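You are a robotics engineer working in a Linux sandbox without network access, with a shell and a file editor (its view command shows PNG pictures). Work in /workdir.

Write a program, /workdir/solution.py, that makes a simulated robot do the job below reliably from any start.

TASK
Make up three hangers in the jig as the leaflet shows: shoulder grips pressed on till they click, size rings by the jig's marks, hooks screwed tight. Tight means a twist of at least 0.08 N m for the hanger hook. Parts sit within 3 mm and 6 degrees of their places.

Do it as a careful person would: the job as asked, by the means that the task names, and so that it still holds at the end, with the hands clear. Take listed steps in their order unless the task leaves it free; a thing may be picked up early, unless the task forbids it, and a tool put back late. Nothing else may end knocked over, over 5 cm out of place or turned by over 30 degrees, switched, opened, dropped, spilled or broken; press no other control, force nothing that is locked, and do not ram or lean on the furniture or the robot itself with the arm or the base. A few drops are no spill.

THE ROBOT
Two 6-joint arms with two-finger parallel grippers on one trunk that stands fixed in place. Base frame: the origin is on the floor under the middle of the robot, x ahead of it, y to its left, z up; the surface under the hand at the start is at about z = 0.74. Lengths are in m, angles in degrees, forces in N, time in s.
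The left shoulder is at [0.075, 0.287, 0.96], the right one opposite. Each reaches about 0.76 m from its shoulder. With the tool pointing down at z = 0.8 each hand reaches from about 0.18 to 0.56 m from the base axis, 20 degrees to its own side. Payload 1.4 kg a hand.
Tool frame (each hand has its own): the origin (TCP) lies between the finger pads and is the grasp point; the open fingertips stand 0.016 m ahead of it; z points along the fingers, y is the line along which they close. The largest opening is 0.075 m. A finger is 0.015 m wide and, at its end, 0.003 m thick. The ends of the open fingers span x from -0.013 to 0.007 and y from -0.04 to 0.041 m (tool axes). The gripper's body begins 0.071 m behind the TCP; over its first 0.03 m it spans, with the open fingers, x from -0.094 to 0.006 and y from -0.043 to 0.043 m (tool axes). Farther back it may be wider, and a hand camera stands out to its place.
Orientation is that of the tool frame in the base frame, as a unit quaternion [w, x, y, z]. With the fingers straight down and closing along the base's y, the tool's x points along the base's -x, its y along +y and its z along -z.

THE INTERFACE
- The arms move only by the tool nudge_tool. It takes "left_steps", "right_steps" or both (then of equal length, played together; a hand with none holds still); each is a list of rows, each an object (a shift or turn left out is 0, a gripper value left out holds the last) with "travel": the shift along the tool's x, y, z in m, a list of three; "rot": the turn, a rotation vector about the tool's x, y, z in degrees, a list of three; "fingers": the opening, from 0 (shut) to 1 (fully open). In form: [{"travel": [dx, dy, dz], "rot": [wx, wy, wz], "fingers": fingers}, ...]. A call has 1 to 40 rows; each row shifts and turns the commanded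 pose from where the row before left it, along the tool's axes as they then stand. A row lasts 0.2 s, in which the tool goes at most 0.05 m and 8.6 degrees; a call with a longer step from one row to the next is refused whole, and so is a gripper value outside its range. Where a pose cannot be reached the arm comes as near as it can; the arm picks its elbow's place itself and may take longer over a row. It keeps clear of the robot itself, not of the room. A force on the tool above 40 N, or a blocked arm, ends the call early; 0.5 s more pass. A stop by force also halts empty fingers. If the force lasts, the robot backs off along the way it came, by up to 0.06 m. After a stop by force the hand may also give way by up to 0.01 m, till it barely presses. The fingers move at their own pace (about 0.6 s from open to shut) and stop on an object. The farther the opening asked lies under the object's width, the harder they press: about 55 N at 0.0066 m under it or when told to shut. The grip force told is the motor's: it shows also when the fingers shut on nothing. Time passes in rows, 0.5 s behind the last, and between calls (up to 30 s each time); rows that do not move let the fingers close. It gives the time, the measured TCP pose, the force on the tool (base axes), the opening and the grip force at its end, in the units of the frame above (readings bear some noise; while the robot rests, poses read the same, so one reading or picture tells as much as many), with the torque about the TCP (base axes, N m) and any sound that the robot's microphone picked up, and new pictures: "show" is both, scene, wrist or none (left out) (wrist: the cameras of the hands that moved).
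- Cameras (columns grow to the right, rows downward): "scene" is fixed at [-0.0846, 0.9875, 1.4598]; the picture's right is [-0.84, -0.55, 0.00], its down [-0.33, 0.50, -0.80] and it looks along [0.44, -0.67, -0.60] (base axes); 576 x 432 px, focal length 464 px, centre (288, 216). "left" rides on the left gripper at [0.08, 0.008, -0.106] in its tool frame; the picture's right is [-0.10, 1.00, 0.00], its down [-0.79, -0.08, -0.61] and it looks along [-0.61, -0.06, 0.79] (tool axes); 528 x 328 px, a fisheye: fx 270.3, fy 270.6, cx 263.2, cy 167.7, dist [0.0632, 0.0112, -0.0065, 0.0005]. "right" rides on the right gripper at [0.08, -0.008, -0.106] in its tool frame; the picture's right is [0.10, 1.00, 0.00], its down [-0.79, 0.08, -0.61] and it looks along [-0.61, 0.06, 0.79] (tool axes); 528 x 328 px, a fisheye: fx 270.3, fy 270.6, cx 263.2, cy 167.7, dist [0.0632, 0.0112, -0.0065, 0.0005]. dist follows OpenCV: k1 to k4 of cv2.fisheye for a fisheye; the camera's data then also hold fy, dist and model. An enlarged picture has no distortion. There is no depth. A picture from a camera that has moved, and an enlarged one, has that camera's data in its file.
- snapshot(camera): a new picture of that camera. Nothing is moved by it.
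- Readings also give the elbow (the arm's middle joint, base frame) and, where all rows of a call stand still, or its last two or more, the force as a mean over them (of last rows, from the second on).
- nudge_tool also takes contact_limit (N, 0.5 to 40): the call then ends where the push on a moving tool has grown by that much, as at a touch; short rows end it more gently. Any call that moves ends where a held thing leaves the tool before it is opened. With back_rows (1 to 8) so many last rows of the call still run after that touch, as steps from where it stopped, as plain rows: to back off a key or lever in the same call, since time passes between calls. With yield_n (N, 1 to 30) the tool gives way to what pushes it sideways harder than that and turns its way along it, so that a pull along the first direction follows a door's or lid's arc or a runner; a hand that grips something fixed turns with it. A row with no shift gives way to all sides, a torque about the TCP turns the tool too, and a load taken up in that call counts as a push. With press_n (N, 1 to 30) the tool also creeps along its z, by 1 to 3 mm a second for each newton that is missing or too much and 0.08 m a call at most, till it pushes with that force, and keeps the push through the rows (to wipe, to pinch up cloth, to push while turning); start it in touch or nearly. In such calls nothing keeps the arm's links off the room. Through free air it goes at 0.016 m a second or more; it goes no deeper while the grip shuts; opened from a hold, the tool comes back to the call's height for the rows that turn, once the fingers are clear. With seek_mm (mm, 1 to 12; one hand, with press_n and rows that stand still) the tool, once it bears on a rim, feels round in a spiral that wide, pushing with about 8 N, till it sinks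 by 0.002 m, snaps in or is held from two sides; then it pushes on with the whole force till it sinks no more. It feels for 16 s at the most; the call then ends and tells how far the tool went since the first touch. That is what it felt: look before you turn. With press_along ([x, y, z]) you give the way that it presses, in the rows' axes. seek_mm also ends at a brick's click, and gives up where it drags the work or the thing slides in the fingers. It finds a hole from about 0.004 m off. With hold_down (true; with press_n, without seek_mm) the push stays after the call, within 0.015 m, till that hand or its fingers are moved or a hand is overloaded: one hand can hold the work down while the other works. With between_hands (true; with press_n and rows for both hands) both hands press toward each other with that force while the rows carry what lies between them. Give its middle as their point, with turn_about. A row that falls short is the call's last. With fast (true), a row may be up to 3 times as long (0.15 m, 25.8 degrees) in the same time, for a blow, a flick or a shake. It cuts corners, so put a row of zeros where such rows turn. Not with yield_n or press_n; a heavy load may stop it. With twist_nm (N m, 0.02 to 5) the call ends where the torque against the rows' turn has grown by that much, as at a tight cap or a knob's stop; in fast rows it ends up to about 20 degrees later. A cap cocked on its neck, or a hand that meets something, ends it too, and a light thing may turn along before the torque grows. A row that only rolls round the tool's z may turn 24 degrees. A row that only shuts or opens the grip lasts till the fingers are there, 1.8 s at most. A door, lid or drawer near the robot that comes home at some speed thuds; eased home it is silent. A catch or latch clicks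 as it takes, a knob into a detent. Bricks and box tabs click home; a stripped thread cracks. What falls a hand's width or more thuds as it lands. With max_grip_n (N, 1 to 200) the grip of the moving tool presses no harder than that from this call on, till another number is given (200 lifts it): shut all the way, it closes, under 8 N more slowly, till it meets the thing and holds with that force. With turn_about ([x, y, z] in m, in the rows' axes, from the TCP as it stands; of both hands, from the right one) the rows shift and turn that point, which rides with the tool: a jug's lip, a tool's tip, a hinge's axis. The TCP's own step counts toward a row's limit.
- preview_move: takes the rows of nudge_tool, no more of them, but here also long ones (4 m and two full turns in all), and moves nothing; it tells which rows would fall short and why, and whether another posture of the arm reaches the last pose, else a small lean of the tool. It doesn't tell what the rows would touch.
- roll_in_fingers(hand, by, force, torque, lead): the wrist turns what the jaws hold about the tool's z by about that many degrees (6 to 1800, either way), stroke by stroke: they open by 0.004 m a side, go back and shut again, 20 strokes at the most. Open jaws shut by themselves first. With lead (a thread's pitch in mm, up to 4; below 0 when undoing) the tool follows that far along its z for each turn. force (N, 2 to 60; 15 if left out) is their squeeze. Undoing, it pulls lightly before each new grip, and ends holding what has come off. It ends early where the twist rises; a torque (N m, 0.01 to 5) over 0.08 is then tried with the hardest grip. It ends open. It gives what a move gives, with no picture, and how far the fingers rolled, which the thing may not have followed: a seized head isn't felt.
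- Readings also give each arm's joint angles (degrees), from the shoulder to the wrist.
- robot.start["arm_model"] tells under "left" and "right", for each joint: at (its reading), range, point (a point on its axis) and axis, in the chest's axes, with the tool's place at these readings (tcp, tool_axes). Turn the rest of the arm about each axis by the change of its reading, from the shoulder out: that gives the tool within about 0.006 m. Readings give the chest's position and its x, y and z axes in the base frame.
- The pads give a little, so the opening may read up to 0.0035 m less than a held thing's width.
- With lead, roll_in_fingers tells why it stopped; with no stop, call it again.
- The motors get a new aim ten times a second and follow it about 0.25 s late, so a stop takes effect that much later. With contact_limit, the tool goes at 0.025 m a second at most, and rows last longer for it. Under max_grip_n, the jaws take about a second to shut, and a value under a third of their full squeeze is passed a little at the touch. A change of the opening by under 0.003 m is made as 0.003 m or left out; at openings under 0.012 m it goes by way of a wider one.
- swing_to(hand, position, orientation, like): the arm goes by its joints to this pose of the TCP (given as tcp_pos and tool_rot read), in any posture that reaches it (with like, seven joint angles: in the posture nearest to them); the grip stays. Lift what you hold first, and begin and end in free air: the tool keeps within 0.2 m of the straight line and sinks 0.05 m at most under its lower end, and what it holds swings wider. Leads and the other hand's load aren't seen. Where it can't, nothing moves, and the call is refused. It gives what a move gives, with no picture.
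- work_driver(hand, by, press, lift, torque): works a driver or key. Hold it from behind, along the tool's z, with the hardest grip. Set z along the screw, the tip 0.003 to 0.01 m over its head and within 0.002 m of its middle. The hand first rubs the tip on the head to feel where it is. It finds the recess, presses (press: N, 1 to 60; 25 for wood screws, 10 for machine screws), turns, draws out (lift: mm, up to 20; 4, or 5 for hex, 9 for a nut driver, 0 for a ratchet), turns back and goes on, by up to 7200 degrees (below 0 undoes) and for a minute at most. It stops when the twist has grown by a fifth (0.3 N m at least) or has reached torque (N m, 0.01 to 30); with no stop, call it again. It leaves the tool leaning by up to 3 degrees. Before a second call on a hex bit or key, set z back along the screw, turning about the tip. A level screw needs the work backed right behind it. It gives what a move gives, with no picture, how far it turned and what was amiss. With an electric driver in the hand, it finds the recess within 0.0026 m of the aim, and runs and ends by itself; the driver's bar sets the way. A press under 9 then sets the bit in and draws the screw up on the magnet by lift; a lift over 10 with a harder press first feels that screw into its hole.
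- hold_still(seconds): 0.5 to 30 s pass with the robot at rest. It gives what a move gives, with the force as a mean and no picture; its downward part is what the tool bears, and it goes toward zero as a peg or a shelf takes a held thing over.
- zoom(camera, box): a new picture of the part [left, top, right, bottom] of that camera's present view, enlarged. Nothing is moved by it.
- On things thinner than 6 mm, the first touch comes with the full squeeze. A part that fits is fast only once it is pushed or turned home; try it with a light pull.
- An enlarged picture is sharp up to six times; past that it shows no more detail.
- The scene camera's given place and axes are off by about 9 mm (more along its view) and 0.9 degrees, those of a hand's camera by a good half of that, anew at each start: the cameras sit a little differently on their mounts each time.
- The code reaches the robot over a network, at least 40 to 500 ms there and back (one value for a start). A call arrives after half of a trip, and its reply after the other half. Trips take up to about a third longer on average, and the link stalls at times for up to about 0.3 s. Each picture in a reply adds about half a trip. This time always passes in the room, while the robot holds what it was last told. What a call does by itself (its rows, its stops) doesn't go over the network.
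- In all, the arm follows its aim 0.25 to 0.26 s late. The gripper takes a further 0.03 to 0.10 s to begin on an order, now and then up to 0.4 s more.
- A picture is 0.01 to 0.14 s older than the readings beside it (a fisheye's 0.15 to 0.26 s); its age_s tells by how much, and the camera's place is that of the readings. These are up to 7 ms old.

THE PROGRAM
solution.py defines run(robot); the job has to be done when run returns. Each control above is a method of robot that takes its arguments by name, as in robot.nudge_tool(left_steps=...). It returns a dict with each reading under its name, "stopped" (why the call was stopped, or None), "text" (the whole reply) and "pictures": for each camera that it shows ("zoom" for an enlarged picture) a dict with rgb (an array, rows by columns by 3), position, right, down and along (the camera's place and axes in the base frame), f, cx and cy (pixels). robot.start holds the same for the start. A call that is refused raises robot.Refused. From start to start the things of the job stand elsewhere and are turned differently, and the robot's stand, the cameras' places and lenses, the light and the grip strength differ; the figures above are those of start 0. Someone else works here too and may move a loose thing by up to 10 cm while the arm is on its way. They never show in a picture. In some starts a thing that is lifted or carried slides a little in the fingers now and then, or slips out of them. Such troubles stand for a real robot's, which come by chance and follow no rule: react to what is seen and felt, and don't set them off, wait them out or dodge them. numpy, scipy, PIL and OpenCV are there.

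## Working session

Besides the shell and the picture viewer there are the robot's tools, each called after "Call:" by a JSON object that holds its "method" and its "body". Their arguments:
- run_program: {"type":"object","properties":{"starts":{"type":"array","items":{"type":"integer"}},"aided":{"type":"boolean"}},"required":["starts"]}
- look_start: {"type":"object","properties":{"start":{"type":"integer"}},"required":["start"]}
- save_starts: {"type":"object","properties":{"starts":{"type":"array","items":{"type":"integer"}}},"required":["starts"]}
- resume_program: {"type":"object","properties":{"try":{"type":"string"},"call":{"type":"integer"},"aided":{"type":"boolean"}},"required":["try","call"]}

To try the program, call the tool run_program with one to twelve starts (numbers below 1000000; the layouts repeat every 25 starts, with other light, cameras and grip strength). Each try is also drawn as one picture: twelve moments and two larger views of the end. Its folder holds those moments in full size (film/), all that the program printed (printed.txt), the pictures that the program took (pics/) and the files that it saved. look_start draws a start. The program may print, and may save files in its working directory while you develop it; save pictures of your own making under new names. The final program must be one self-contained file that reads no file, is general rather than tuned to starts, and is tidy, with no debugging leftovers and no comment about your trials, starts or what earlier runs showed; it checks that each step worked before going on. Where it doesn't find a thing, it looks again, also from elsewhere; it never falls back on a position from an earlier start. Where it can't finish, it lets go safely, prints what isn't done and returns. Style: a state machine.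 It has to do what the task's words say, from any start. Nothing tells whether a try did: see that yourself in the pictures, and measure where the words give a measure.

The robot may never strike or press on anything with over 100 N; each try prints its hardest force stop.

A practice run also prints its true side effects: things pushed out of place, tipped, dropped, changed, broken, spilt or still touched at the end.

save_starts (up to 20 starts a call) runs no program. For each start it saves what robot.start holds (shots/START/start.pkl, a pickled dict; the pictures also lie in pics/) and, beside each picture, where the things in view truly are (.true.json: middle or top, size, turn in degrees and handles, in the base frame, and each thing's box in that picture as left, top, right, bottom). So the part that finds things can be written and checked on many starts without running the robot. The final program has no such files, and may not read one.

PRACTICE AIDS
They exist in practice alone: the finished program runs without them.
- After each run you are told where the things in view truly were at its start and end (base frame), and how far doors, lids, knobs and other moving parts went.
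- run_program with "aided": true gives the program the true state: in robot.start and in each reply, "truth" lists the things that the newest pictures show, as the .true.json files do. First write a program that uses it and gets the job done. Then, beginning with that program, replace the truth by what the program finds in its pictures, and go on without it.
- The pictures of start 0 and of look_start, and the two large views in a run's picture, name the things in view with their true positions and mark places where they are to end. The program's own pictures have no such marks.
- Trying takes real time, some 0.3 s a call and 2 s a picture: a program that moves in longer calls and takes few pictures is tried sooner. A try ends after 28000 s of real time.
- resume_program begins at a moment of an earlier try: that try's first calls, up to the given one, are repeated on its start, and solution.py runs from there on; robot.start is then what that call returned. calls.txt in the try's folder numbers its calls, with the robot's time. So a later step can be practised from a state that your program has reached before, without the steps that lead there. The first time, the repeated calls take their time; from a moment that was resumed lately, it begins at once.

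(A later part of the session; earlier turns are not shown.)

```bash
cd /workdir && cat src/g_cell.py
```

```text
# ---------------------------------------------------------------- the work place, and ways through it

LEAFLET = prism_shape(extrude([(197, 0), (197, 20), (280, 280), (400, 280), (400, 0)], 1, -300, 300))
TRUNK = Shape([block(-200, 150, -480, 480, 780, 915), block(-20, 130, -380, 380, 915, 1010)])
WAY_MARGIN, TRUNK_MARGIN = 22 * MM, 12 * MM


def lifted(arm, q, height):
    """A posture above this one, drawn in toward the shoulder if the arm is too short for it."""
    tool = arm.model.tool(q)
    inward = unit(np.r_[(arm_base(arm.hand) - tool[:3, 3])[:2], 0])
    for back in (0, 0.03, 0.06):
        above = arm.model.rough_joints(shift(*inward * back) @ raised(tool, height))
        if np.isfinite(strain(above)):
            return above
    return q - SHOULDER * height / 0.009


class Cell:
    """Both arms, all that is known of the things around them, and free ways among these."""

    def __init__(self, robot):
        self.robot, self.arms = robot, [Arm(robot, hand) for hand in SIDE]
        self.jig, self.things, self.random = None, [], np.random.default_rng(0)

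    def of_kind(self, kind):
        return [thing for thing in self.things if thing.kind == kind]

    def other(self, arm):
        return self.arms[self.arms[0] is arm]

    def by_nearness(self, point):
        return sorted(self.arms, key=lambda arm: np.linalg.norm(point - arm_base(arm.hand)))

    def placed(self, ignore=()):
        return [(thing.shape, thing.pose) for thing in [self.jig, *self.things] if thing and thing not in ignore]

    def obstacles(self, ignore=()):
        return self.placed(ignore) + ([(LEAFLET, self.jig.pose)] if self.jig else [])

    def screens(self, ignore=()):
        """What may hide a thing from a camera."""
        return [arm.screen() for arm in self.arms] + self.placed(ignore)

    def rooms(self, arm, q, gap, ignore=(), alone=False, most=0.03):
        """How far the arm stays from each thing in a posture; `alone` leaves out load, table and other arm."""
        def limb_room(points, radius, shape, pose):
            return shape.distance(carry(inverse(pose), points), most + radius) - radius

        links, hand = arm.model.links(q), hand_shape(round(gap / MM))
        upper_arm = np.linspace(links[1][:3, 3], links[2][:3, 3], 8)
        forearm = np.vstack([np.linspace(links[k][:3, 3], links[k + 1][:3, 3], 6) for k in (2, 3)])
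        moving, obstacles = [(hand, links[-1])], self.obstacles((*ignore, arm.load)) + [(TRUNK, arm.model.base_error())]
        rooms = [separation(hand, forward(q, arm.hand), TRUNK, shift(TRUNK_MARGIN), most)]
        if not alone:
            moving += [(arm.load.shape, links[-1] @ arm.hold)] if arm.load else []
            obstacles += self.other(arm).body()
            rooms += [carry(pose, shape.points)[:, 2].min() - TABLE for shape, pose in moving]
        rooms += [min(limb_room(forearm, 0.04, *obstacle), *(separation(*part, *obstacle, most) for part in moving))
                  for obstacle in obstacles]
        rooms += [limb_room(forearm, 0.04, *part) for part in moving[1:]]
        return np.array(rooms + [limb_room(upper_arm, 0.035, *part) for part in moving])

    def _leg_is_free(self, arm, a, b, rooms_a, rooms_b):
        """Whether the straight way between two postures keeps its distance from each thing, or gains it from an end.

        The less room there is, the closer together the postures are that are tried.
        """
        speeds = np.array([jacobian(q, arm.hand) @ (b - a) for q in np.linspace(a, b, 3)]).reshape(-1, 2, 3)
        length = (np.linalg.norm(speeds, axis=2) @ [1, 0.12]).max()
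        stretches = [(0.0, rooms_a.min(), length, rooms_b.min())]
        for start, room_start, end, room_end in stretches:
            if end - start > max(6 * MM, 0.6 * (room_start + room_end)):
                at = (start + end) / 2
                need = np.minimum(rooms_a + 0.08 * at, rooms_b + 0.08 * (length - at)).clip(max=WAY_MARGIN + MM)
                rooms = self.rooms(arm, a + (b - a) * at / length, arm.gap)
                if (rooms < need - 2.5 * MM).any():
                    return False
                stretches += [(start, room_start, at, rooms.min()), (at, rooms.min(), end, room_end)]
        return True

    def _way(self, arm, goal, samples):
        """The shortest free way through postures that lie above and about the straight one, or None.

        Where there is little room, going sideways counts for more than going up or down.
        """
        random = self.random
        nodes = [arm.q, goal] + [lifted(arm, q, height) for q in (arm.q, goal) for height in (0.025, 0.05, 0.1, 0.16)]
        for _ in range(samples):
            blend = arm.q + (goal - arm.q) * np.clip(random.uniform(-0.2, 1.2) + random.normal(0, 0.2, 6), 0, 1)
            nodes.append(lifted(arm, blend, random.uniform(0, 0.22)) + random.normal(0, samples / 20, 6))
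        nodes = np.clip(nodes, JOINT_LOW + 2, JOINT_HIGH - 2)
        nodes[:2] = arm.q, goal
        rooms = np.array([self.rooms(arm, q, arm.gap) for q in nodes])
        at_ends = (rooms[:2].min(0) - MM).clip(max=WAY_MARGIN / 2)
        usable = np.r_[(rooms[:10] > at_ends).all(1), (rooms[10:] > WAY_MARGIN).all(1)]
        lengths = np.linalg.norm((nodes[:, None] - nodes) * [1, 1.5, 1, 0.5, 0.5, 0.4], axis=2) + 3
        places = np.array([forward(q, arm.hand)[:2, 3] for q in nodes])
        sideways = np.linalg.norm(places[:, None] - places, axis=2).clip(max=0.04) / 0.04
        tight = (1 - rooms.min(1) / WAY_MARGIN).clip(0, 1)
        lengths += 60 * sideways * (tight[:, None] + tight)
        lengths, free = np.where(np.outer(usable, usable), lengths, np.inf), set()
        for _ in range(3 * samples + 30):
            before, route = dijkstra(lengths, indices=1, return_predecessors=True)[1], [0]
            if before[0] < 0:
                break
            while route[-1] != 1:
                route.append(before[route[-1]])
            for leg in zip(route, route[1:]):
                if leg not in free and not self._leg_is_free(arm, *nodes[[*leg]], *rooms[[*leg]]):
                    lengths[leg] = lengths[leg[::-1]] = np.inf
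                    break
                free.add(leg)
            else:
                return list(nodes[route[1:]])
        return None

    def travel(self, arm, goal):
        """Takes the arm to these joint readings by a free way."""
        if not np.isfinite(goal).all():
            raise Trouble(f'the {arm.hand} arm cannot reach that far')
        if not arm.synced:
            arm.sync()
        path = next(filter(None, (self._way(arm, goal, samples) for samples in (0, 60, 250, 600))), None)
        if not path:
            raise Trouble(f'no free way for the {arm.hand} arm')
        arm.move(path, 0.6 if arm.load else 1.0)
        arm.sync()

    def park(self, arm):
        if not arm.parked:
            self.travel(arm, PARKED)

    def move_to_vantage(self, arm, point, distance, steep=25, turn=0):
        """Takes the camera to where it sees a point about `steep` degrees off the vertical; tells whether it can."""
        self.park(self.other(arm))
        radial, poses, costs = heading(point - arm_base(arm.hand)), [], []
        for azimuth, slant, far in itertools.product(range(-60, 61, 15), range(-10, 71, 10), (0.85, 1, 1.2, 1.5, 2)):
            camera = aimed(radial + azimuth, slant - 23) @ arm.camera
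            camera[:3, 3] = point - aimed(radial + azimuth, slant)[:3, 2] * distance * far
            poses.append(camera @ inverse(arm.camera))
            costs.append(((azimuth - turn) / 45) ** 2 + ((slant - steep) / 25) ** 2 + 8 * np.log(far) ** 2)
        joints = arm.model.rough_joints(np.array(poses))
        for k in cheapest(np.array(costs) + strain(joints), 40):
            if self.rooms(arm, joints[k], arm.gap).min() > 0.025:
                self.travel(arm, joints[k])
                return True
        return False

    def eye_on(self, point, *vantage):
        """The nearest arm that can take its camera to such a vantage on a point, taken there; or None."""
        return next((arm for arm in self.by_nearness(point) if self.move_to_vantage(arm, point, *vantage)), None)

    def move_to_side_view(self, arm, points, across):
        """Takes the camera to where it sees these points at an angle to a level direction; tells whether it can."""
        middle, poses, costs = points.mean(0), [], []
        for azimuth, dip, far, aside, under in itertools.product(range(0, 360, 12), (12, 22, 32, 45),
                                                                 (0.2, 0.26, 0.33, 0.42), (-25, 0, 25), (0, 25)):
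            camera = aimed(azimuth + aside, 90 - dip - 23 - under) @ arm.camera
            camera[:3, 3] = middle - aimed(azimuth, 90 - dip)[:3, 2] * far
            poses.append(camera @ inverse(arm.camera))
            slant = angle_between(aimed(azimuth, 90 - dip)[:3, 2], across)
            costs.append(far / (np.sin(slant * DEG) ** 2 + 0.01) / 0.1 + dip / 30 + abs(aside) / 80 + under / 80)
        joints, other = arm.model.rough_joints(np.array(poses)), self.other(arm)
        screens = self.placed([other.load]) + other.body()
        for k in cheapest(np.array(costs) + strain(joints), 400):
            eye = (poses[k] @ arm.camera)[:3, 3]
            hidden = any(shape.hides(carry(inverse(pose), eye), carry(inverse(pose), points), 0).any()
                         for shape, pose in screens)
            if not hidden and self.rooms(arm, joints[k], arm.gap, most=0.06).min() > 0.05:
                self.travel(arm, joints[k])
                return True
        return False


# ---------------------------------------------------------------- looking at known things

JIG_CORNERS = np.array([0.3, -0.5]), np.array([0.8, 0.6])
WORK_CORNERS = np.array([-0.27, -0.68]), np.array([0.21, 0.68])
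# The play of what a part is set on, and of a part in the fingers (along the tool's axes).
PLAY = {'jig': np.zeros((6, 6)), 'holder': spread([1.5, 1.5, 0.4, 0.3, 0.3, 1]),
        'bar': spread([0.5, 0.7, 0.3, 0.1, 1.2, 0.3], shift(z=30 * MM))}
HOLD_PLAY = {'bar': [1.5, 0.5, 1.5, 1, 3, 1], 'grip': [1.5, 0.5, 1.5, 1, 3, 1],
             'ring': [1.5, 0.5, 1.5, 1, 3, 1], 'hook': [1.5, 0.7, 1.5, 2, 3, 2]}


def focus(thing, tool):
    """Where to look at a thing that a tool pose grasps: a bar is too long to be seen whole."""
    return tool[:3, 3] if thing.kind == 'bar' else thing.middle


def find(cell, arm, thing, doubt, point=None, radius=None, view=None, starts=(), rounds=5):
    """Fits a thing, near where it is taken to be, to a close look at it."""
    view = view or arm.look(thing.middle if point is None else point, radius or KINDS[thing.kind].radius)
    doubt = doubt + (0 if thing is arm.load else arm.model.doubt(arm.q, arm.trend, thing.pose))
    fit = search_fit(thing, [view], thing.pose, doubt, cell.screens([thing]), starts, rounds)
    NOTE('fit', arm, thing, [view], fit)
    return fit


def register(cell, arm, starts=()):
    """Corrects the arm's calibration by a look at the jig; tells whether the jig was seen."""
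    fit = find(cell, arm, cell.jig, PLAY['jig'], starts=starts, rounds=12)
    if fit.good:
        arm.model.learn(arm.q, arm.trend, cell.jig.pose, fit, PLAY['jig'])
    return fit.good


def sight(cell, arm, thing, slide, turn, point=None):
    """Finds a resting thing anew, and corrects the arm's calibration by it; tells whether it was seen."""
    doubt = thing.doubt(slide, turn)
    fit = find(cell, arm, thing, doubt, point)
    if fit.good:
        seen = inverse(arm.tool) @ fit.pose
        arm.model.learn(arm.q, arm.trend, thing.pose, fit, doubt)
        thing.slide_to(arm.tool @ seen)
    return fit.good


def sight_load(cell, arm):
    """Finds how the load sits in the fingers; tells whether it could."""
    thing = arm.load
    view = arm.look(focus(thing, arm.tool), KINDS[thing.kind].radius)
    for looseness in (1, 4):
        thing.pose = arm.tool @ arm.hold
        doubt = spread(np.multiply(HOLD_PLAY[thing.kind], looseness), inverse(arm.hold))
        fit = find(cell, arm, thing, doubt, view=view)
        if fit.good and fit.surprise < 30:
            thing.pose, arm.hold = fit.pose, inverse(arm.tool) @ fit.pose
            return True
    return False


def sight_at_spot(cell, eyes, thing, spot, offset=None, doubt=(2, 2, 2, 2, 2, 2), turns=()):
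    """Finds a thing together with what it goes on, from each of these arms' cameras. Gives the spot's pose as seen.

    The thing is the first arm's load, or else expected at an offset from the spot, perhaps with one of some turns.
    Each further picture is shifted so that it shows the spot where the first one does.
    """
    anchor, views, seen = spot.anchor, [], None
    height, radius = {'bar': (0.04, 0.2), 'hook': (0.03, 0.07)}.get(thing.kind, (0.012, 0.05))
    point = carry(spot.pose, [0, 0, height])
    thing.pose = thing.pose if offset is None else spot.pose @ offset
    for eye in eyes:
        view = eye.look(point, radius)
        fit = find(cell, eye, anchor, PLAY[anchor.kind], view=view)
        if fit.good:
            if anchor.kind == 'bar' and thing.kind != 'grip' and offset is None:
                stud = Fit(STUD, [view], fit.pose, np.array([1, 1, 0.01, 0.01, 0.01, 0.01]) * MM_DEG,
                           cell.screens([anchor]), (5, 3, 2))
                NOTE('stud', eye, view, fit, stud)
                fit = stud if stud.count >= 16 and stud.support > 0.7 else fit
            moved = fit.pose @ inverse(anchor.pose)
            seen = moved if seen is None else seen
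            view.pose = shift(*(carry(seen, spot.pose[:3, 3]) - carry(moved, spot.pose[:3, 3]))) @ view.pose
            views.append(view)
    if not views:
        raise Unseen(f'the {anchor.kind} is not to be seen')
    thing.pose = thing.pose if offset is None else seen @ thing.pose
    screens = cell.screens([thing, anchor]) + [(anchor.shape, seen @ anchor.pose)]
    fit = search_fit(thing, views, thing.pose, spread(doubt), screens, [thing.pose @ rz(turn) for turn in turns])
    NOTE('fit', eyes[0], thing, views, fit)
    if not fit.good:
        raise Unseen(f'the {thing.kind} is not to be seen at its spot', None if offset is None else thing)
    thing.pose = fit.pose
    if offset is None:
        eyes[0].hold = inverse(eyes[0].tool) @ fit.pose
    return seen @ spot.pose


# ---------------------------------------------------------------- looking for things

def look_for_jig(cell, arm):
    """Looks for the jig in the camera's whole view and ties the arm's calibration to it; tells whether it could."""
    view, screens = arm.look(), cell.screens([cell.jig])
    arm.tone = view.tone = table_tone(view, screens)
    for guess in resting_guesses(view, screens, 'jig', *JIG_CORNERS, 2):
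        close = arm.look(guess.middle, 0.23)
        fit = search_fit(guess, [close], guess.pose, spread([25, 20, 20, 4, 4, 5]), screens, rounds=30)
        NOTE('fit', arm, guess, [close], fit)
        if fit.good:
            cell.jig = cell.jig or Thing('jig', shift(*fit.pose[:2, 3], TABLE) @ rz(heading(fit.pose[:3, 0])))
            return register(cell, arm, [fit.pose])
    return False


def stands_alone(cell, thing):
    """Whether no known thing is where this one would be."""
    return all(shape.distance(carry(inverse(pose), [thing.middle]), 5 * MM) >= 5 * MM for shape, pose in cell.obstacles())


def confirmed(cell, arm, guess, poses, slide, turn):
    """The guess at whichever of these poses a close look bears out best, or None; and the support of its fit."""
    view, pairs = arm.look(guess.middle, 1.2 * guess.shape.radius + 0.02), []
    for pose in poses:
        thing = Thing(guess.kind, pose, guess.colour)
        pairs.append((find(cell, arm, thing, thing.doubt(slide, turn), view=view, rounds=1 if poses[1:] else 4), thing))
        if (pairs[-1][0].support > 0.85 and guess.kind != 'hook') or max(fit.share for fit, _ in pairs) < 0.1:
            break
    fit, thing = max(pairs, key=lambda pair: pair[0].score)
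    thing.slide_to(fit.pose)
    return thing if fit.good and fit.support > 0.66 and fit.share > 0.25 else None, fit.support


def poses_to_try(guess, tumbled):
    """The poses that a thing may have that looks like this guess from afar."""
    stances = KINDS[guess.kind].stances
    place, turns = guess.pose @ inverse(stances[0]), sorted(range(-180, 180, 15), key=abs)
    if guess.kind == 'hook':
        return [place @ rz(turn) @ stance for turn in turns[:3] for stance in HOOK_LYING]
    poses = [guess.pose @ rz(turn) for turn in (turns[:12] if guess.kind == 'grip' else [0])]
    if tumbled and guess.kind in ('grip', 'ring'):
        poses += [place @ rz(turn) @ stance for turn in turns for stance in stances[1:4]]
    return poses


def lacks(cell, kind, colour=None):
    """Whether fewer such things are known than the job has."""
    known = [thing for thing in cell.of_kind(kind) if colour in (None, thing.colour)]
    return len(known) < (1 if kind == 'ring' and colour else {'holder': 1, 'grip': 6}.get(kind, 3))


def look_for_parts(cell, arm, kinds, tumbled):
    """Adds what the camera's whole view shows of the things of these kinds that are still missing from the table.

    A weak match is kept only if a nearer look bears it out.
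    """
    view, corners, weak = arm.look(), [corner + cell.jig.pose[:2, 3] for corner in WORK_CORNERS], []
    for kind in kinds:
        screens = cell.screens() + [(LEAFLET, cell.jig.pose)]
        for guess in resting_guesses(view, screens, kind, *corners, 8) if lacks(cell, kind) else []:
            if lacks(cell, kind, guess.colour) and stands_alone(cell, guess):
                thing, support = confirmed(cell, arm, guess, poses_to_try(guess, tumbled), 5, 15 if kind == 'grip' else 8)
                if thing and stands_alone(cell, thing):
                    cell.things.append(thing)
                    weak += [thing] * int(support < 0.74)
    for thing in weak:
        eye = cell.eye_on(thing.middle, 0.3, 30, 35)
        if not (eye and sight(cell, eye, thing, 5, 5)):
            cell.things.remove(thing)


def look_at_spot(cell, arm, guess):
    """Adds a part, unless it is known, if the camera shows it where it is guessed; a hook may have any turn."""
    if lacks(cell, guess.kind, guess.colour) and not part_at(cell, guess.kind, guess.pose):
        poses = [guess.pose @ rz(turn) for turn in (range(0, 360, 45) if guess.kind == 'hook' else [0])]
        thing, _ = confirmed(cell, arm, guess, poses, 2, 15 if guess.kind == 'hook' else 2)
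        cell.things += [thing] if thing else []


def part_at(cell, kind, pose):
    """The part of this kind that is at the place of a pose, or None."""
    return next((part for part in cell.of_kind(kind) if np.linalg.norm(part.pose[:3, 3] - pose[:3, 3]) < 0.01), None)


def peg_feet(holder):
    return [holder.pose @ shift(peg, 0, HOLDER_HEIGHT) for peg in PEGS]
```

```bash
cd /workdir && cat src/f_finding.py src/j_job.py src/z_run.py
```

```text
# ---------------------------------------------------------------- finding things on the table

def resting(shape, turn):
    """The pose, turned like this one, in which a shape touches the level 0 with its middle over the origin."""
    return shift(*-carry(turn, shape.middle)[:2], -carry(turn, shape.corners)[:, 2].min()) @ turn


# A kind's shape and colours, the radius of a close look at it, and the support that a fit needs. Then the
# stances in which it may rest on the table and, for the first of these, the height of its top and the turns that differ.
Kind = collections.namedtuple('Kind', 'shape colours radius support stances top turns')
UPRIGHT, BAR_LYING = np.eye(4), shift(0.0495, 0, 0.006) @ ry(-90)
HOOK_LYING = [resting(HOOK, rx(94) @ rz(turn)) for turn in (0, 180)]
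RING_TUMBLED = [resting(RING, ry(90))]
GRIP_TUMBLED = [resting(GRIP, turn) for turn in (ry(90), ry(180), rx(90), ry(-90), rx(-90))]
KINDS = {'jig': Kind(JIG, ['pale'], 0.2, 0.76, [UPRIGHT], 0.02, range(-12, 13, 4)),
         'holder': Kind(HOLDER, ['pale'], 0.12, 0.62, [UPRIGHT], 0.011, range(0, 180, 5)),
         'bar': Kind(BAR, ['brown'], 0.1, 0.65, [BAR_LYING, BAR_LYING @ rz(180), UPRIGHT], 0.009, range(0, 360, 4)),
         'ring': Kind(RING, ['yellow', 'green', 'red'], 0.045, 0.58, [UPRIGHT, *RING_TUMBLED], 0.009, [0]),
         'grip': Kind(GRIP, ['pale'], 0.045, 0.62, [UPRIGHT, *GRIP_TUMBLED], 0.012, range(0, 180, 15)),
         'hook': Kind(HOOK, ['brass'], 0.065, 0.55, [*HOOK_LYING, UPRIGHT], 0.005, range(0, 360, 8))}
CELL = 3 * MM


class Thing:
    """A thing and where it is taken to be; `askew` marks a part that has to be set in its place anew."""

    askew = False

    def __init__(self, kind, pose, colour=None):
        self.kind, self.shape, self.pose = kind, KINDS[kind].shape, pose
        self.colour, self.least_support = colour or KINDS[kind].colours[0], KINDS[kind].support

    @property
    def middle(self):
        return carry(self.pose, self.shape.middle)

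    @property
    def stance(self):
        """The way of resting on the table that is nearest to how the thing is turned."""
        return max(KINDS[self.kind].stances, key=lambda stance: stance[2, :3] @ self.pose[2, :3])

    def doubt(self, slide, turn):
        """Covariance, in the thing's axes, of a slide (mm) and a turn (degrees) on what it rests on."""
        lean = 1.5 if self.kind == 'hook' else 0.4
        return spread([slide, slide, 0.4, lean, lean, turn], inverse(self.pose) @ shift(*self.pose[:3, 3]))

    def slide_to(self, pose):
        """Takes on just that part of a new pose that is a slide and a turn on a level."""
        self.pose = rz(heading(pose[:3, :3] @ self.pose[0, :3])) @ self.pose
        self.pose[:2, 3] += (carry(pose, self.shape.middle) - self.middle)[:2]


def covered(view, screens):
    """The pixels that these placed shapes cover."""
    mask = np.zeros(view.rgb.shape[:2], np.uint8)
    for shape, pose in screens:
        for solid in shape.solids:
            corners = carry(inverse(view.pose) @ pose, solid.corners[::len(solid.corners) // 24 + 1])
            points = np.vstack([(corners + corner) / 2 for corner in corners])
            pixels = view.pixels(points[points[:, 2] > 0.01]).clip(-3000, 3000).astype(np.int32)
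            if len(pixels):
                cv2.fillConvexPoly(mask, cv2.convexHull(pixels), 1)
    return cv2.dilate(mask, np.ones((5, 5))) > 0


def table_tone(view, screens):
    """The logarithms of the red, green and blue of the bare table in a picture."""
    rows, columns = np.nonzero(~covered(view, screens))
    rows, columns = rows[::7], columns[::7]
    x, y = view.on_level(np.c_[columns, rows], TABLE)[:, :2].T
    pixels = np.log(view.smooth[rows, columns][(x > 0.25) & (x < 0.75) & (abs(y) < 0.8)] + 6)
    pixels = pixels[pixels[:, 1] > np.percentile(pixels[:, 1], 80) - 0.4]
    warmth = pixels[:, 0] - pixels[:, 2]
    return np.median(pixels[abs(warmth - np.percentile(warmth, 75)) < 0.05], axis=0)


@functools.lru_cache(maxsize=None)
def footprint(kind, turn):
    """A thing seen from above, as a filter that scores 1 for a perfect match."""
    shape, pose = KINDS[kind].shape, rz(turn) @ KINDS[kind].stances[0]
    half = int(shape.radius / CELL) + 8
    inside = np.zeros((2 * half + 1, 2 * half + 1), np.uint8)
    for solid in shape.solids:
        cells = carry(pose, solid.corners)[:, 1::-1] / CELL + half
        cv2.fillConvexPoly(inside, cv2.convexHull((cells * 16).astype(np.int32)), 1, shift=4)
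    border = cv2.dilate(inside, np.ones((11, 11))) - cv2.dilate(inside, np.ones((3, 3)))
    return (inside / inside.sum() - border / border.sum()).astype(np.float32)


def level_grid(low, high, z, step=CELL):
    """Points between two corners on a level, as an array of rows and columns."""
    return np.stack(np.meshgrid(*(np.arange(a, b, step) for a, b in zip(low, high)), [z], indexing='ij'), -1)[:, :, 0]


def resting_guesses(view, screens, kind, low, high, most):
    """What looks like this kind of thing on the table between two corners, the likeliest first."""
    shape, colours, _, _, stances, top, turns = KINDS[kind]
    grid = level_grid(low - shape.radius - 0.02, high + shape.radius + 0.02, TABLE + top)
    pixels, guesses = view.project(grid), []
    seen = view.inside(pixels) & (view.sample(pixels, covered(view, screens).astype(np.float32)) < 0.5)
    allowed = ((grid[..., :2] >= low) & (grid[..., :2] <= high)).all(-1)
    for colour in colours:
        level = np.where(seen, view.shows(colour, pixels) - 0.5, 0).astype(np.float32)
        best, turned = np.zeros(level.shape), np.zeros(level.shape)
        for turn in turns:
            score = cv2.filter2D(level, -1, footprint(kind, turn), borderType=cv2.BORDER_CONSTANT) * allowed
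            best, turned = np.maximum(best, score), np.where(score > best, turn, turned)
        for _ in range(most):
            cell = np.unravel_index(best.argmax(), best.shape)
            if best[cell] < 0.4:
                break
            pose = shift(*grid[cell][:2], TABLE) @ rz(turned[cell]) @ stances[0]
            guesses.append((best[cell], Thing(kind, pose, colour)))
            best[np.linalg.norm(grid - grid[cell], axis=2) < min(shape.radius, 0.04) + 0.004] = 0
    return [thing for _, thing in sorted(guesses, key=lambda guess: -guess[0])]


def mark_patches(view, screens, jig):
    """Per ring colour: the places across the jig, on a millimetre grid, at which its plate shows that colour."""
    grid = level_grid((-0.1, -0.065), (0.1, 0.065), PLATE_HEIGHT + 0.3 * MM, MM).reshape(-1, 3)
    grid = grid[unhidden(view, carry(jig.pose, grid), screens, 0.0)]
    pixels = view.project(carry(jig.pose, grid))[None]
    return {colour: grid[view.shows(colour, pixels)[0], 0] for colour in KINDS['ring'].colours} if len(grid) else {}


# ---------------------------------------------------------------- the job

State = enum.Enum('State', 'WAKE LOCATE SURVEY READ_MARKS CHOOSE PICK DELIVER FASTEN INSPECT RECOVER GIVE_UP FINISH DONE')
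# Per kind, in the leaflet's order: the height of its place over the bar's feet, its turns, and its places along a bar.
SEATS = {'bar': (0.0, (0, 180), [0.0]),
         'grip': (GRIP_SEAT, (0, 180), [NOTCH_MIDDLE, -NOTCH_MIDDLE]),
         'ring': (BAR_HEIGHT, range(0, 360, 20), [0.0]),
         'hook': (STUD_HEIGHT - THREAD_DEPTH, range(0, 360, 15), [0.0])}
JIG_LOOKOUTS = [(0.49, 0.2), (0.42, 0.25), (0.6, 0.15), (0.52, -0.1), (0.52, 0.45)]
OVERVIEWS = [(-0.05, -0.38), (-0.14, -0.12), (-0.05, 0.38), (-0.15, 0.1), (0.08, -0.3), (-0.15, -0.5), (-0.15, 0.3),
             (0.08, 0.5), (0.08, -0.52), (0.08, 0.28), (-0.15, 0.55), (0.1, 0.0)]
MOST_SETBACKS, MOST_INSPECTIONS = 12, 2


class Place:
    """Where one part of a hanger is to end, and how far that has got."""

    def __init__(self, kind, slot, along):
        self.kind, self.slot, self.along, self.thing, self.done = kind, slot, along, None, False

    def __str__(self):
        side = f'{"left" if self.along > 0 else "right"} ' if self.along else ''
        return f'the {side}{self.kind} of the {("near", "middle", "far")[self.slot]} hanger'


class Job:
    """The state machine: each state is a method that does its work and returns the next state."""

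    def __init__(self, robot):
        self.cell, self.marks, self.tied = Cell(robot), None, []
        self.places = [Place(kind, slot, along) for kind in SEATS for slot in (2, 1, 0) for along in SEATS[kind][2]]
        self.transfer, self.failed, self.last_seen = None, [], []
        self.setbacks, self.inspections = 0, 0

    def work(self, state):
        while state is not State.DONE:
            NOTE('state', self, state)
            try:
                state = getattr(self, state.name.lower())()
            except (Trouble, self.cell.robot.Refused) as trouble:
                state = self.after_trouble(state, trouble)

    def after_trouble(self, state, trouble):
        print(f'{state.name}: {trouble}')
        self.setbacks += 2 if state is State.FASTEN else 1
        self.failed += [self.transfer] * (state in (State.PICK, State.DELIVER))
        self.forget(getattr(trouble, 'lost', None))
        if state in (State.GIVE_UP, State.FINISH):
            return State.FINISH if state is State.GIVE_UP else State.DONE
        return State.RECOVER if self.setbacks < MOST_SETBACKS else State.GIVE_UP

    def forget(self, lost):
        """Drops a thing from what is known; a hook missing from the holder puts all of the holder in doubt."""
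        if lost is None:
            return
        gone = [lost]
        for holder in self.cell.of_kind('holder'):
            hooks = [part_at(self.cell, 'hook', foot) for foot in peg_feet(holder)]
            gone += [holder, *hooks] * (lost in hooks)
        self.cell.things = [thing for thing in self.cell.things if thing not in gone]
        self.last_seen = [lost.middle[:2]]
        for place in self.places:
            if place.thing is lost:
                place.thing, place.done = None, False

    @property
    def place(self):
        """The place that is being worked on."""
        return next((place for place in self.places if not place.done), None)

    def spots(self, place):
        height, turns, _ = SEATS[place.kind]
        pose = self.cell.jig.pose @ shift(SLOTS[place.slot], place.along, REST_HEIGHT + height)
        bar = next(other.thing for other in self.places if other.slot == place.slot)
        return [Spot(pose @ rz(turn), self.cell.jig if place.kind == 'bar' else bar, 0.0) for turn in turns]

    def spot_taken(self, place):
        return min(self.spots(place), key=lambda spot: angle_between(spot.pose[:3, 0], place.thing.pose[:3, 0]))

    def colour(self, place):
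        return self.marks[place.slot] if place.kind == 'ring' else KINDS[place.kind].colours[0]

    def missing(self):
        return [kind for kind in ('holder', *SEATS) if lacks(self.cell, kind)]

    def wake(self):
        """Finds each camera's place on its hand, and takes the arms out of the way."""
        for arm in self.cell.arms:
            arm.sync()
            found = arm.find_camera(arm.lens)
            arm.move([PARKED])
            arm.relax()
            if not (found or arm.find_camera(arm.look())):
                print(f'the {arm.hand} camera does not show its fingers well')
        return State.CHOOSE

    def locate(self):
        """Finds the jig with each arm's camera."""
        cell = self.cell
        for arm in [arm for arm in cell.arms if arm not in self.tied]:
            points = ([cell.jig.middle[:2]] if cell.jig else []) + JIG_LOOKOUTS
            if not any(cell.move_to_vantage(arm, np.r_[point, TABLE], 0.44, 30) and look_for_jig(cell, arm)
                       for point in points):
                raise Trouble(f'the {arm.hand} camera does not find the jig')
            self.tied.append(arm)
        return State.CHOOSE

    def sweep(self, kinds):
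        """Looks over the table from one place after another, till all things of these kinds are known."""
        cell = self.cell
        for point in self.last_seen + [cell.jig.middle[:2] + offset for offset in OVERVIEWS]:
            if not set(kinds) & set(self.missing()):
                break
            point = np.r_[point + cell.random.normal(0, 0.01 * self.setbacks, 2), TABLE]
            arm = cell.eye_on(point, 0.34, 15)
            if arm:
                register(cell, arm)
                look_for_parts(cell, arm, kinds, bool(self.last_seen))

    def views_of(self, kind, point, steep, turns):
        """While a kind is missing, brings one camera after another to see a point, and yields its arm."""
        for turn, arm in itertools.product(turns, self.cell.by_nearness(point)):
            if kind in self.missing() and self.cell.move_to_vantage(arm, point, 0.26, steep, turn):
                yield arm

    def survey(self):
        """Looks for what is missing: on the table, on the holder, and in the place that is being worked on."""
        cell, place = self.cell, self.place
        self.sweep(['holder', 'bar', 'ring', 'grip'])
        for holder in cell.of_kind('holder'):
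            for arm in self.views_of('hook', holder.middle + [0, 0, 0.04], 50, (0, 45, -45)):
                sight(cell, arm, holder, 3, 3)
                for foot in sorted(peg_feet(holder), key=lambda foot: np.linalg.norm(foot[:3, 3] - arm.tool[:3, 3])):
                    look_at_spot(cell, arm, Thing('hook', foot))
        if self.last_seen and place:
            pose = raised(self.spots(place)[0].pose, FITTINGS[place.kind].rest * MM)
            guess = Thing(place.kind, pose, self.colour(place))
            for arm in self.views_of(place.kind, guess.middle, 40, (0, 40)):
                register(cell, arm)
                look_at_spot(cell, arm, guess)
        self.sweep(['hook'])
        if self.missing():
            raise Trouble(f'not all are found: {", ".join(self.missing())}')
        return State.CHOOSE

    def read_marks(self):
        """Reads which colour the jig marks for each slot; the close looks also tie both arms to the jig."""
        cell, patches = self.cell, collections.defaultdict(list)
        for arm, look in itertools.product(cell.arms, ((0.3, 55, 25), (0.27, 20, -25), (0.25, 65, -15))):
            if cell.move_to_vantage(arm, cell.jig.middle, *look) and register(cell, arm):
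                for colour, places in mark_patches(arm.look(cell.jig.middle, 0.13), cell.screens(), cell.jig).items():
                    patches[colour] += places.tolist()
        NOTE('marks', patches)
        across = {colour: np.median(places) for colour, places in patches.items() if len(places) > 100}
        if len(across) < len(SLOTS) or np.diff(sorted(across.values())).min() < 0.04:
            raise Trouble('the marks of the jig are not clear')
        self.marks = sorted(across, key=across.get)
        return State.CHOOSE

    def choose(self):
        """Decides what comes next, by what is known and what is done."""
        cell, place = self.cell, self.place
        if len(self.tied) < len(cell.arms):
            return State.LOCATE
        if any(arm.load for arm in cell.arms):
            return State.DELIVER
        if self.missing():
            return State.SURVEY
        if self.marks is None:
            return State.READ_MARKS
        if place is None:
            return State.INSPECT
        there = place.thing or part_at(cell, place.kind, self.spots(place)[0].pose)
        place.thing = there if there and not there.askew else None
        if place.thing:
            return State.FASTEN
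        loose = [thing for thing in cell.of_kind(place.kind)
                 if thing.colour == self.colour(place) and all(other.thing is not thing for other in self.places)]
        askew = [thing for thing in loose if thing.askew]
        self.transfer = next_transfer(cell, askew or loose, self.spots(place), self.failed)
        return State.PICK

    def pick(self):
        take(self.cell, self.transfer.arm, self.transfer.thing, self.transfer.grasp)
        return State.DELIVER

    def deliver(self):
        """Brings the load to its place, or to where it waits for another grasp."""
        cell, (thing, arm, _, stop, final) = self.cell, self.transfer
        hopeless = sum(old is self.transfer for old in self.failed) >= 2
        spot = None if hopeless else spot_for_load(cell, arm, self.spots(self.place) if final else [stop])
        if spot and final:
            set_on(cell, arm, spot)
            self.place.thing = thing
            return State.FASTEN
        self.lay_down(arm, spot)
        self.failed, self.setbacks = [old for old in self.failed if old.thing is not thing], self.setbacks + 1
        return State.CHOOSE if self.setbacks < MOST_SETBACKS else State.GIVE_UP

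    def lay_down(self, arm, spot=None, searches=(waiting_spots, spots_as_held)):
        for search in searches:
            spot = spot or spot_for_load(self.cell, arm, search(self.cell, arm.load))
        if spot is None:
            raise Trouble(f'there is no spot for the {arm.load.kind}')
        (set_on if spot.anchor else put_down)(self.cell, arm, spot)

    def fasten(self):
        """Presses a grip home or screws a hook tight; bars and rings are done once they sit."""
        place, spot = self.place, self.spot_taken(self.place)
        if place.kind == 'hook':
            screw_tight(self.cell, place.thing, spot)
        else:
            if place.kind == 'grip':
                press_home(self.cell, place.thing, spot)
            place.thing.pose = spot.pose
        place.done, self.setbacks = True, 0
        return State.CHOOSE

    def inspect(self):
        """Looks the hangers over from several sides; a part that is not seen in its place is taken up again."""
        cell, unseen, middle = self.cell, self.places, self.cell.jig.middle + [0, 0, 0.06]
        for arm, look in itertools.product(cell.by_nearness(middle), ((0.3, 35, 0), (0.3, 40, 45), (0.3, 40, -45))):
            if unseen and cell.move_to_vantage(arm, middle, *look) and register(cell, arm):
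                unseen = [place for place in unseen if seen_height(cell, arm, place.thing, self.spot_taken(place)) > 2.5]
        self.inspections += 1
        for place in unseen:
            print(f'INSPECT: {place} is not seen in its place')
            place.done = False
            self.forget(place.thing if place.kind in ('bar', 'ring') else None)
        return State.CHOOSE if unseen and self.inspections < MOST_INSPECTIONS else State.FINISH

    def recover(self):
        """Gets the hands out of touch, whatever they were doing."""
        for arm in self.cell.arms:
            arm.rest()
            if not arm.synced:
                arm.sync()
            if not arm.parked:
                if not arm.load:
                    arm.fingers(arm.gap + 10 * MM)
                arm.move([lifted(arm, arm.q, HOVER)], 0.3)
                arm.relax()
            if arm.load:
                sight_load(self.cell, arm)
        return State.CHOOSE

    def give_up(self):
        """Lets go safely of what the hands hold."""
        self.recover()
        for arm in self.cell.arms:
            if arm.load:
                self.lay_down(arm, searches=[spots_as_held])
        return State.FINISH

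    def finish(self):
        """Tells what is not done, and takes the hands away."""
        undone = [str(place) for place in self.places if not place.done]
        print('Not done: ' + ', '.join(undone) if undone else 'All three hangers are made up.')
        for arm in self.cell.arms:
            self.cell.park(arm)
        return State.DONE


def run(robot):
    Job(robot).work(State.WAKE)
```

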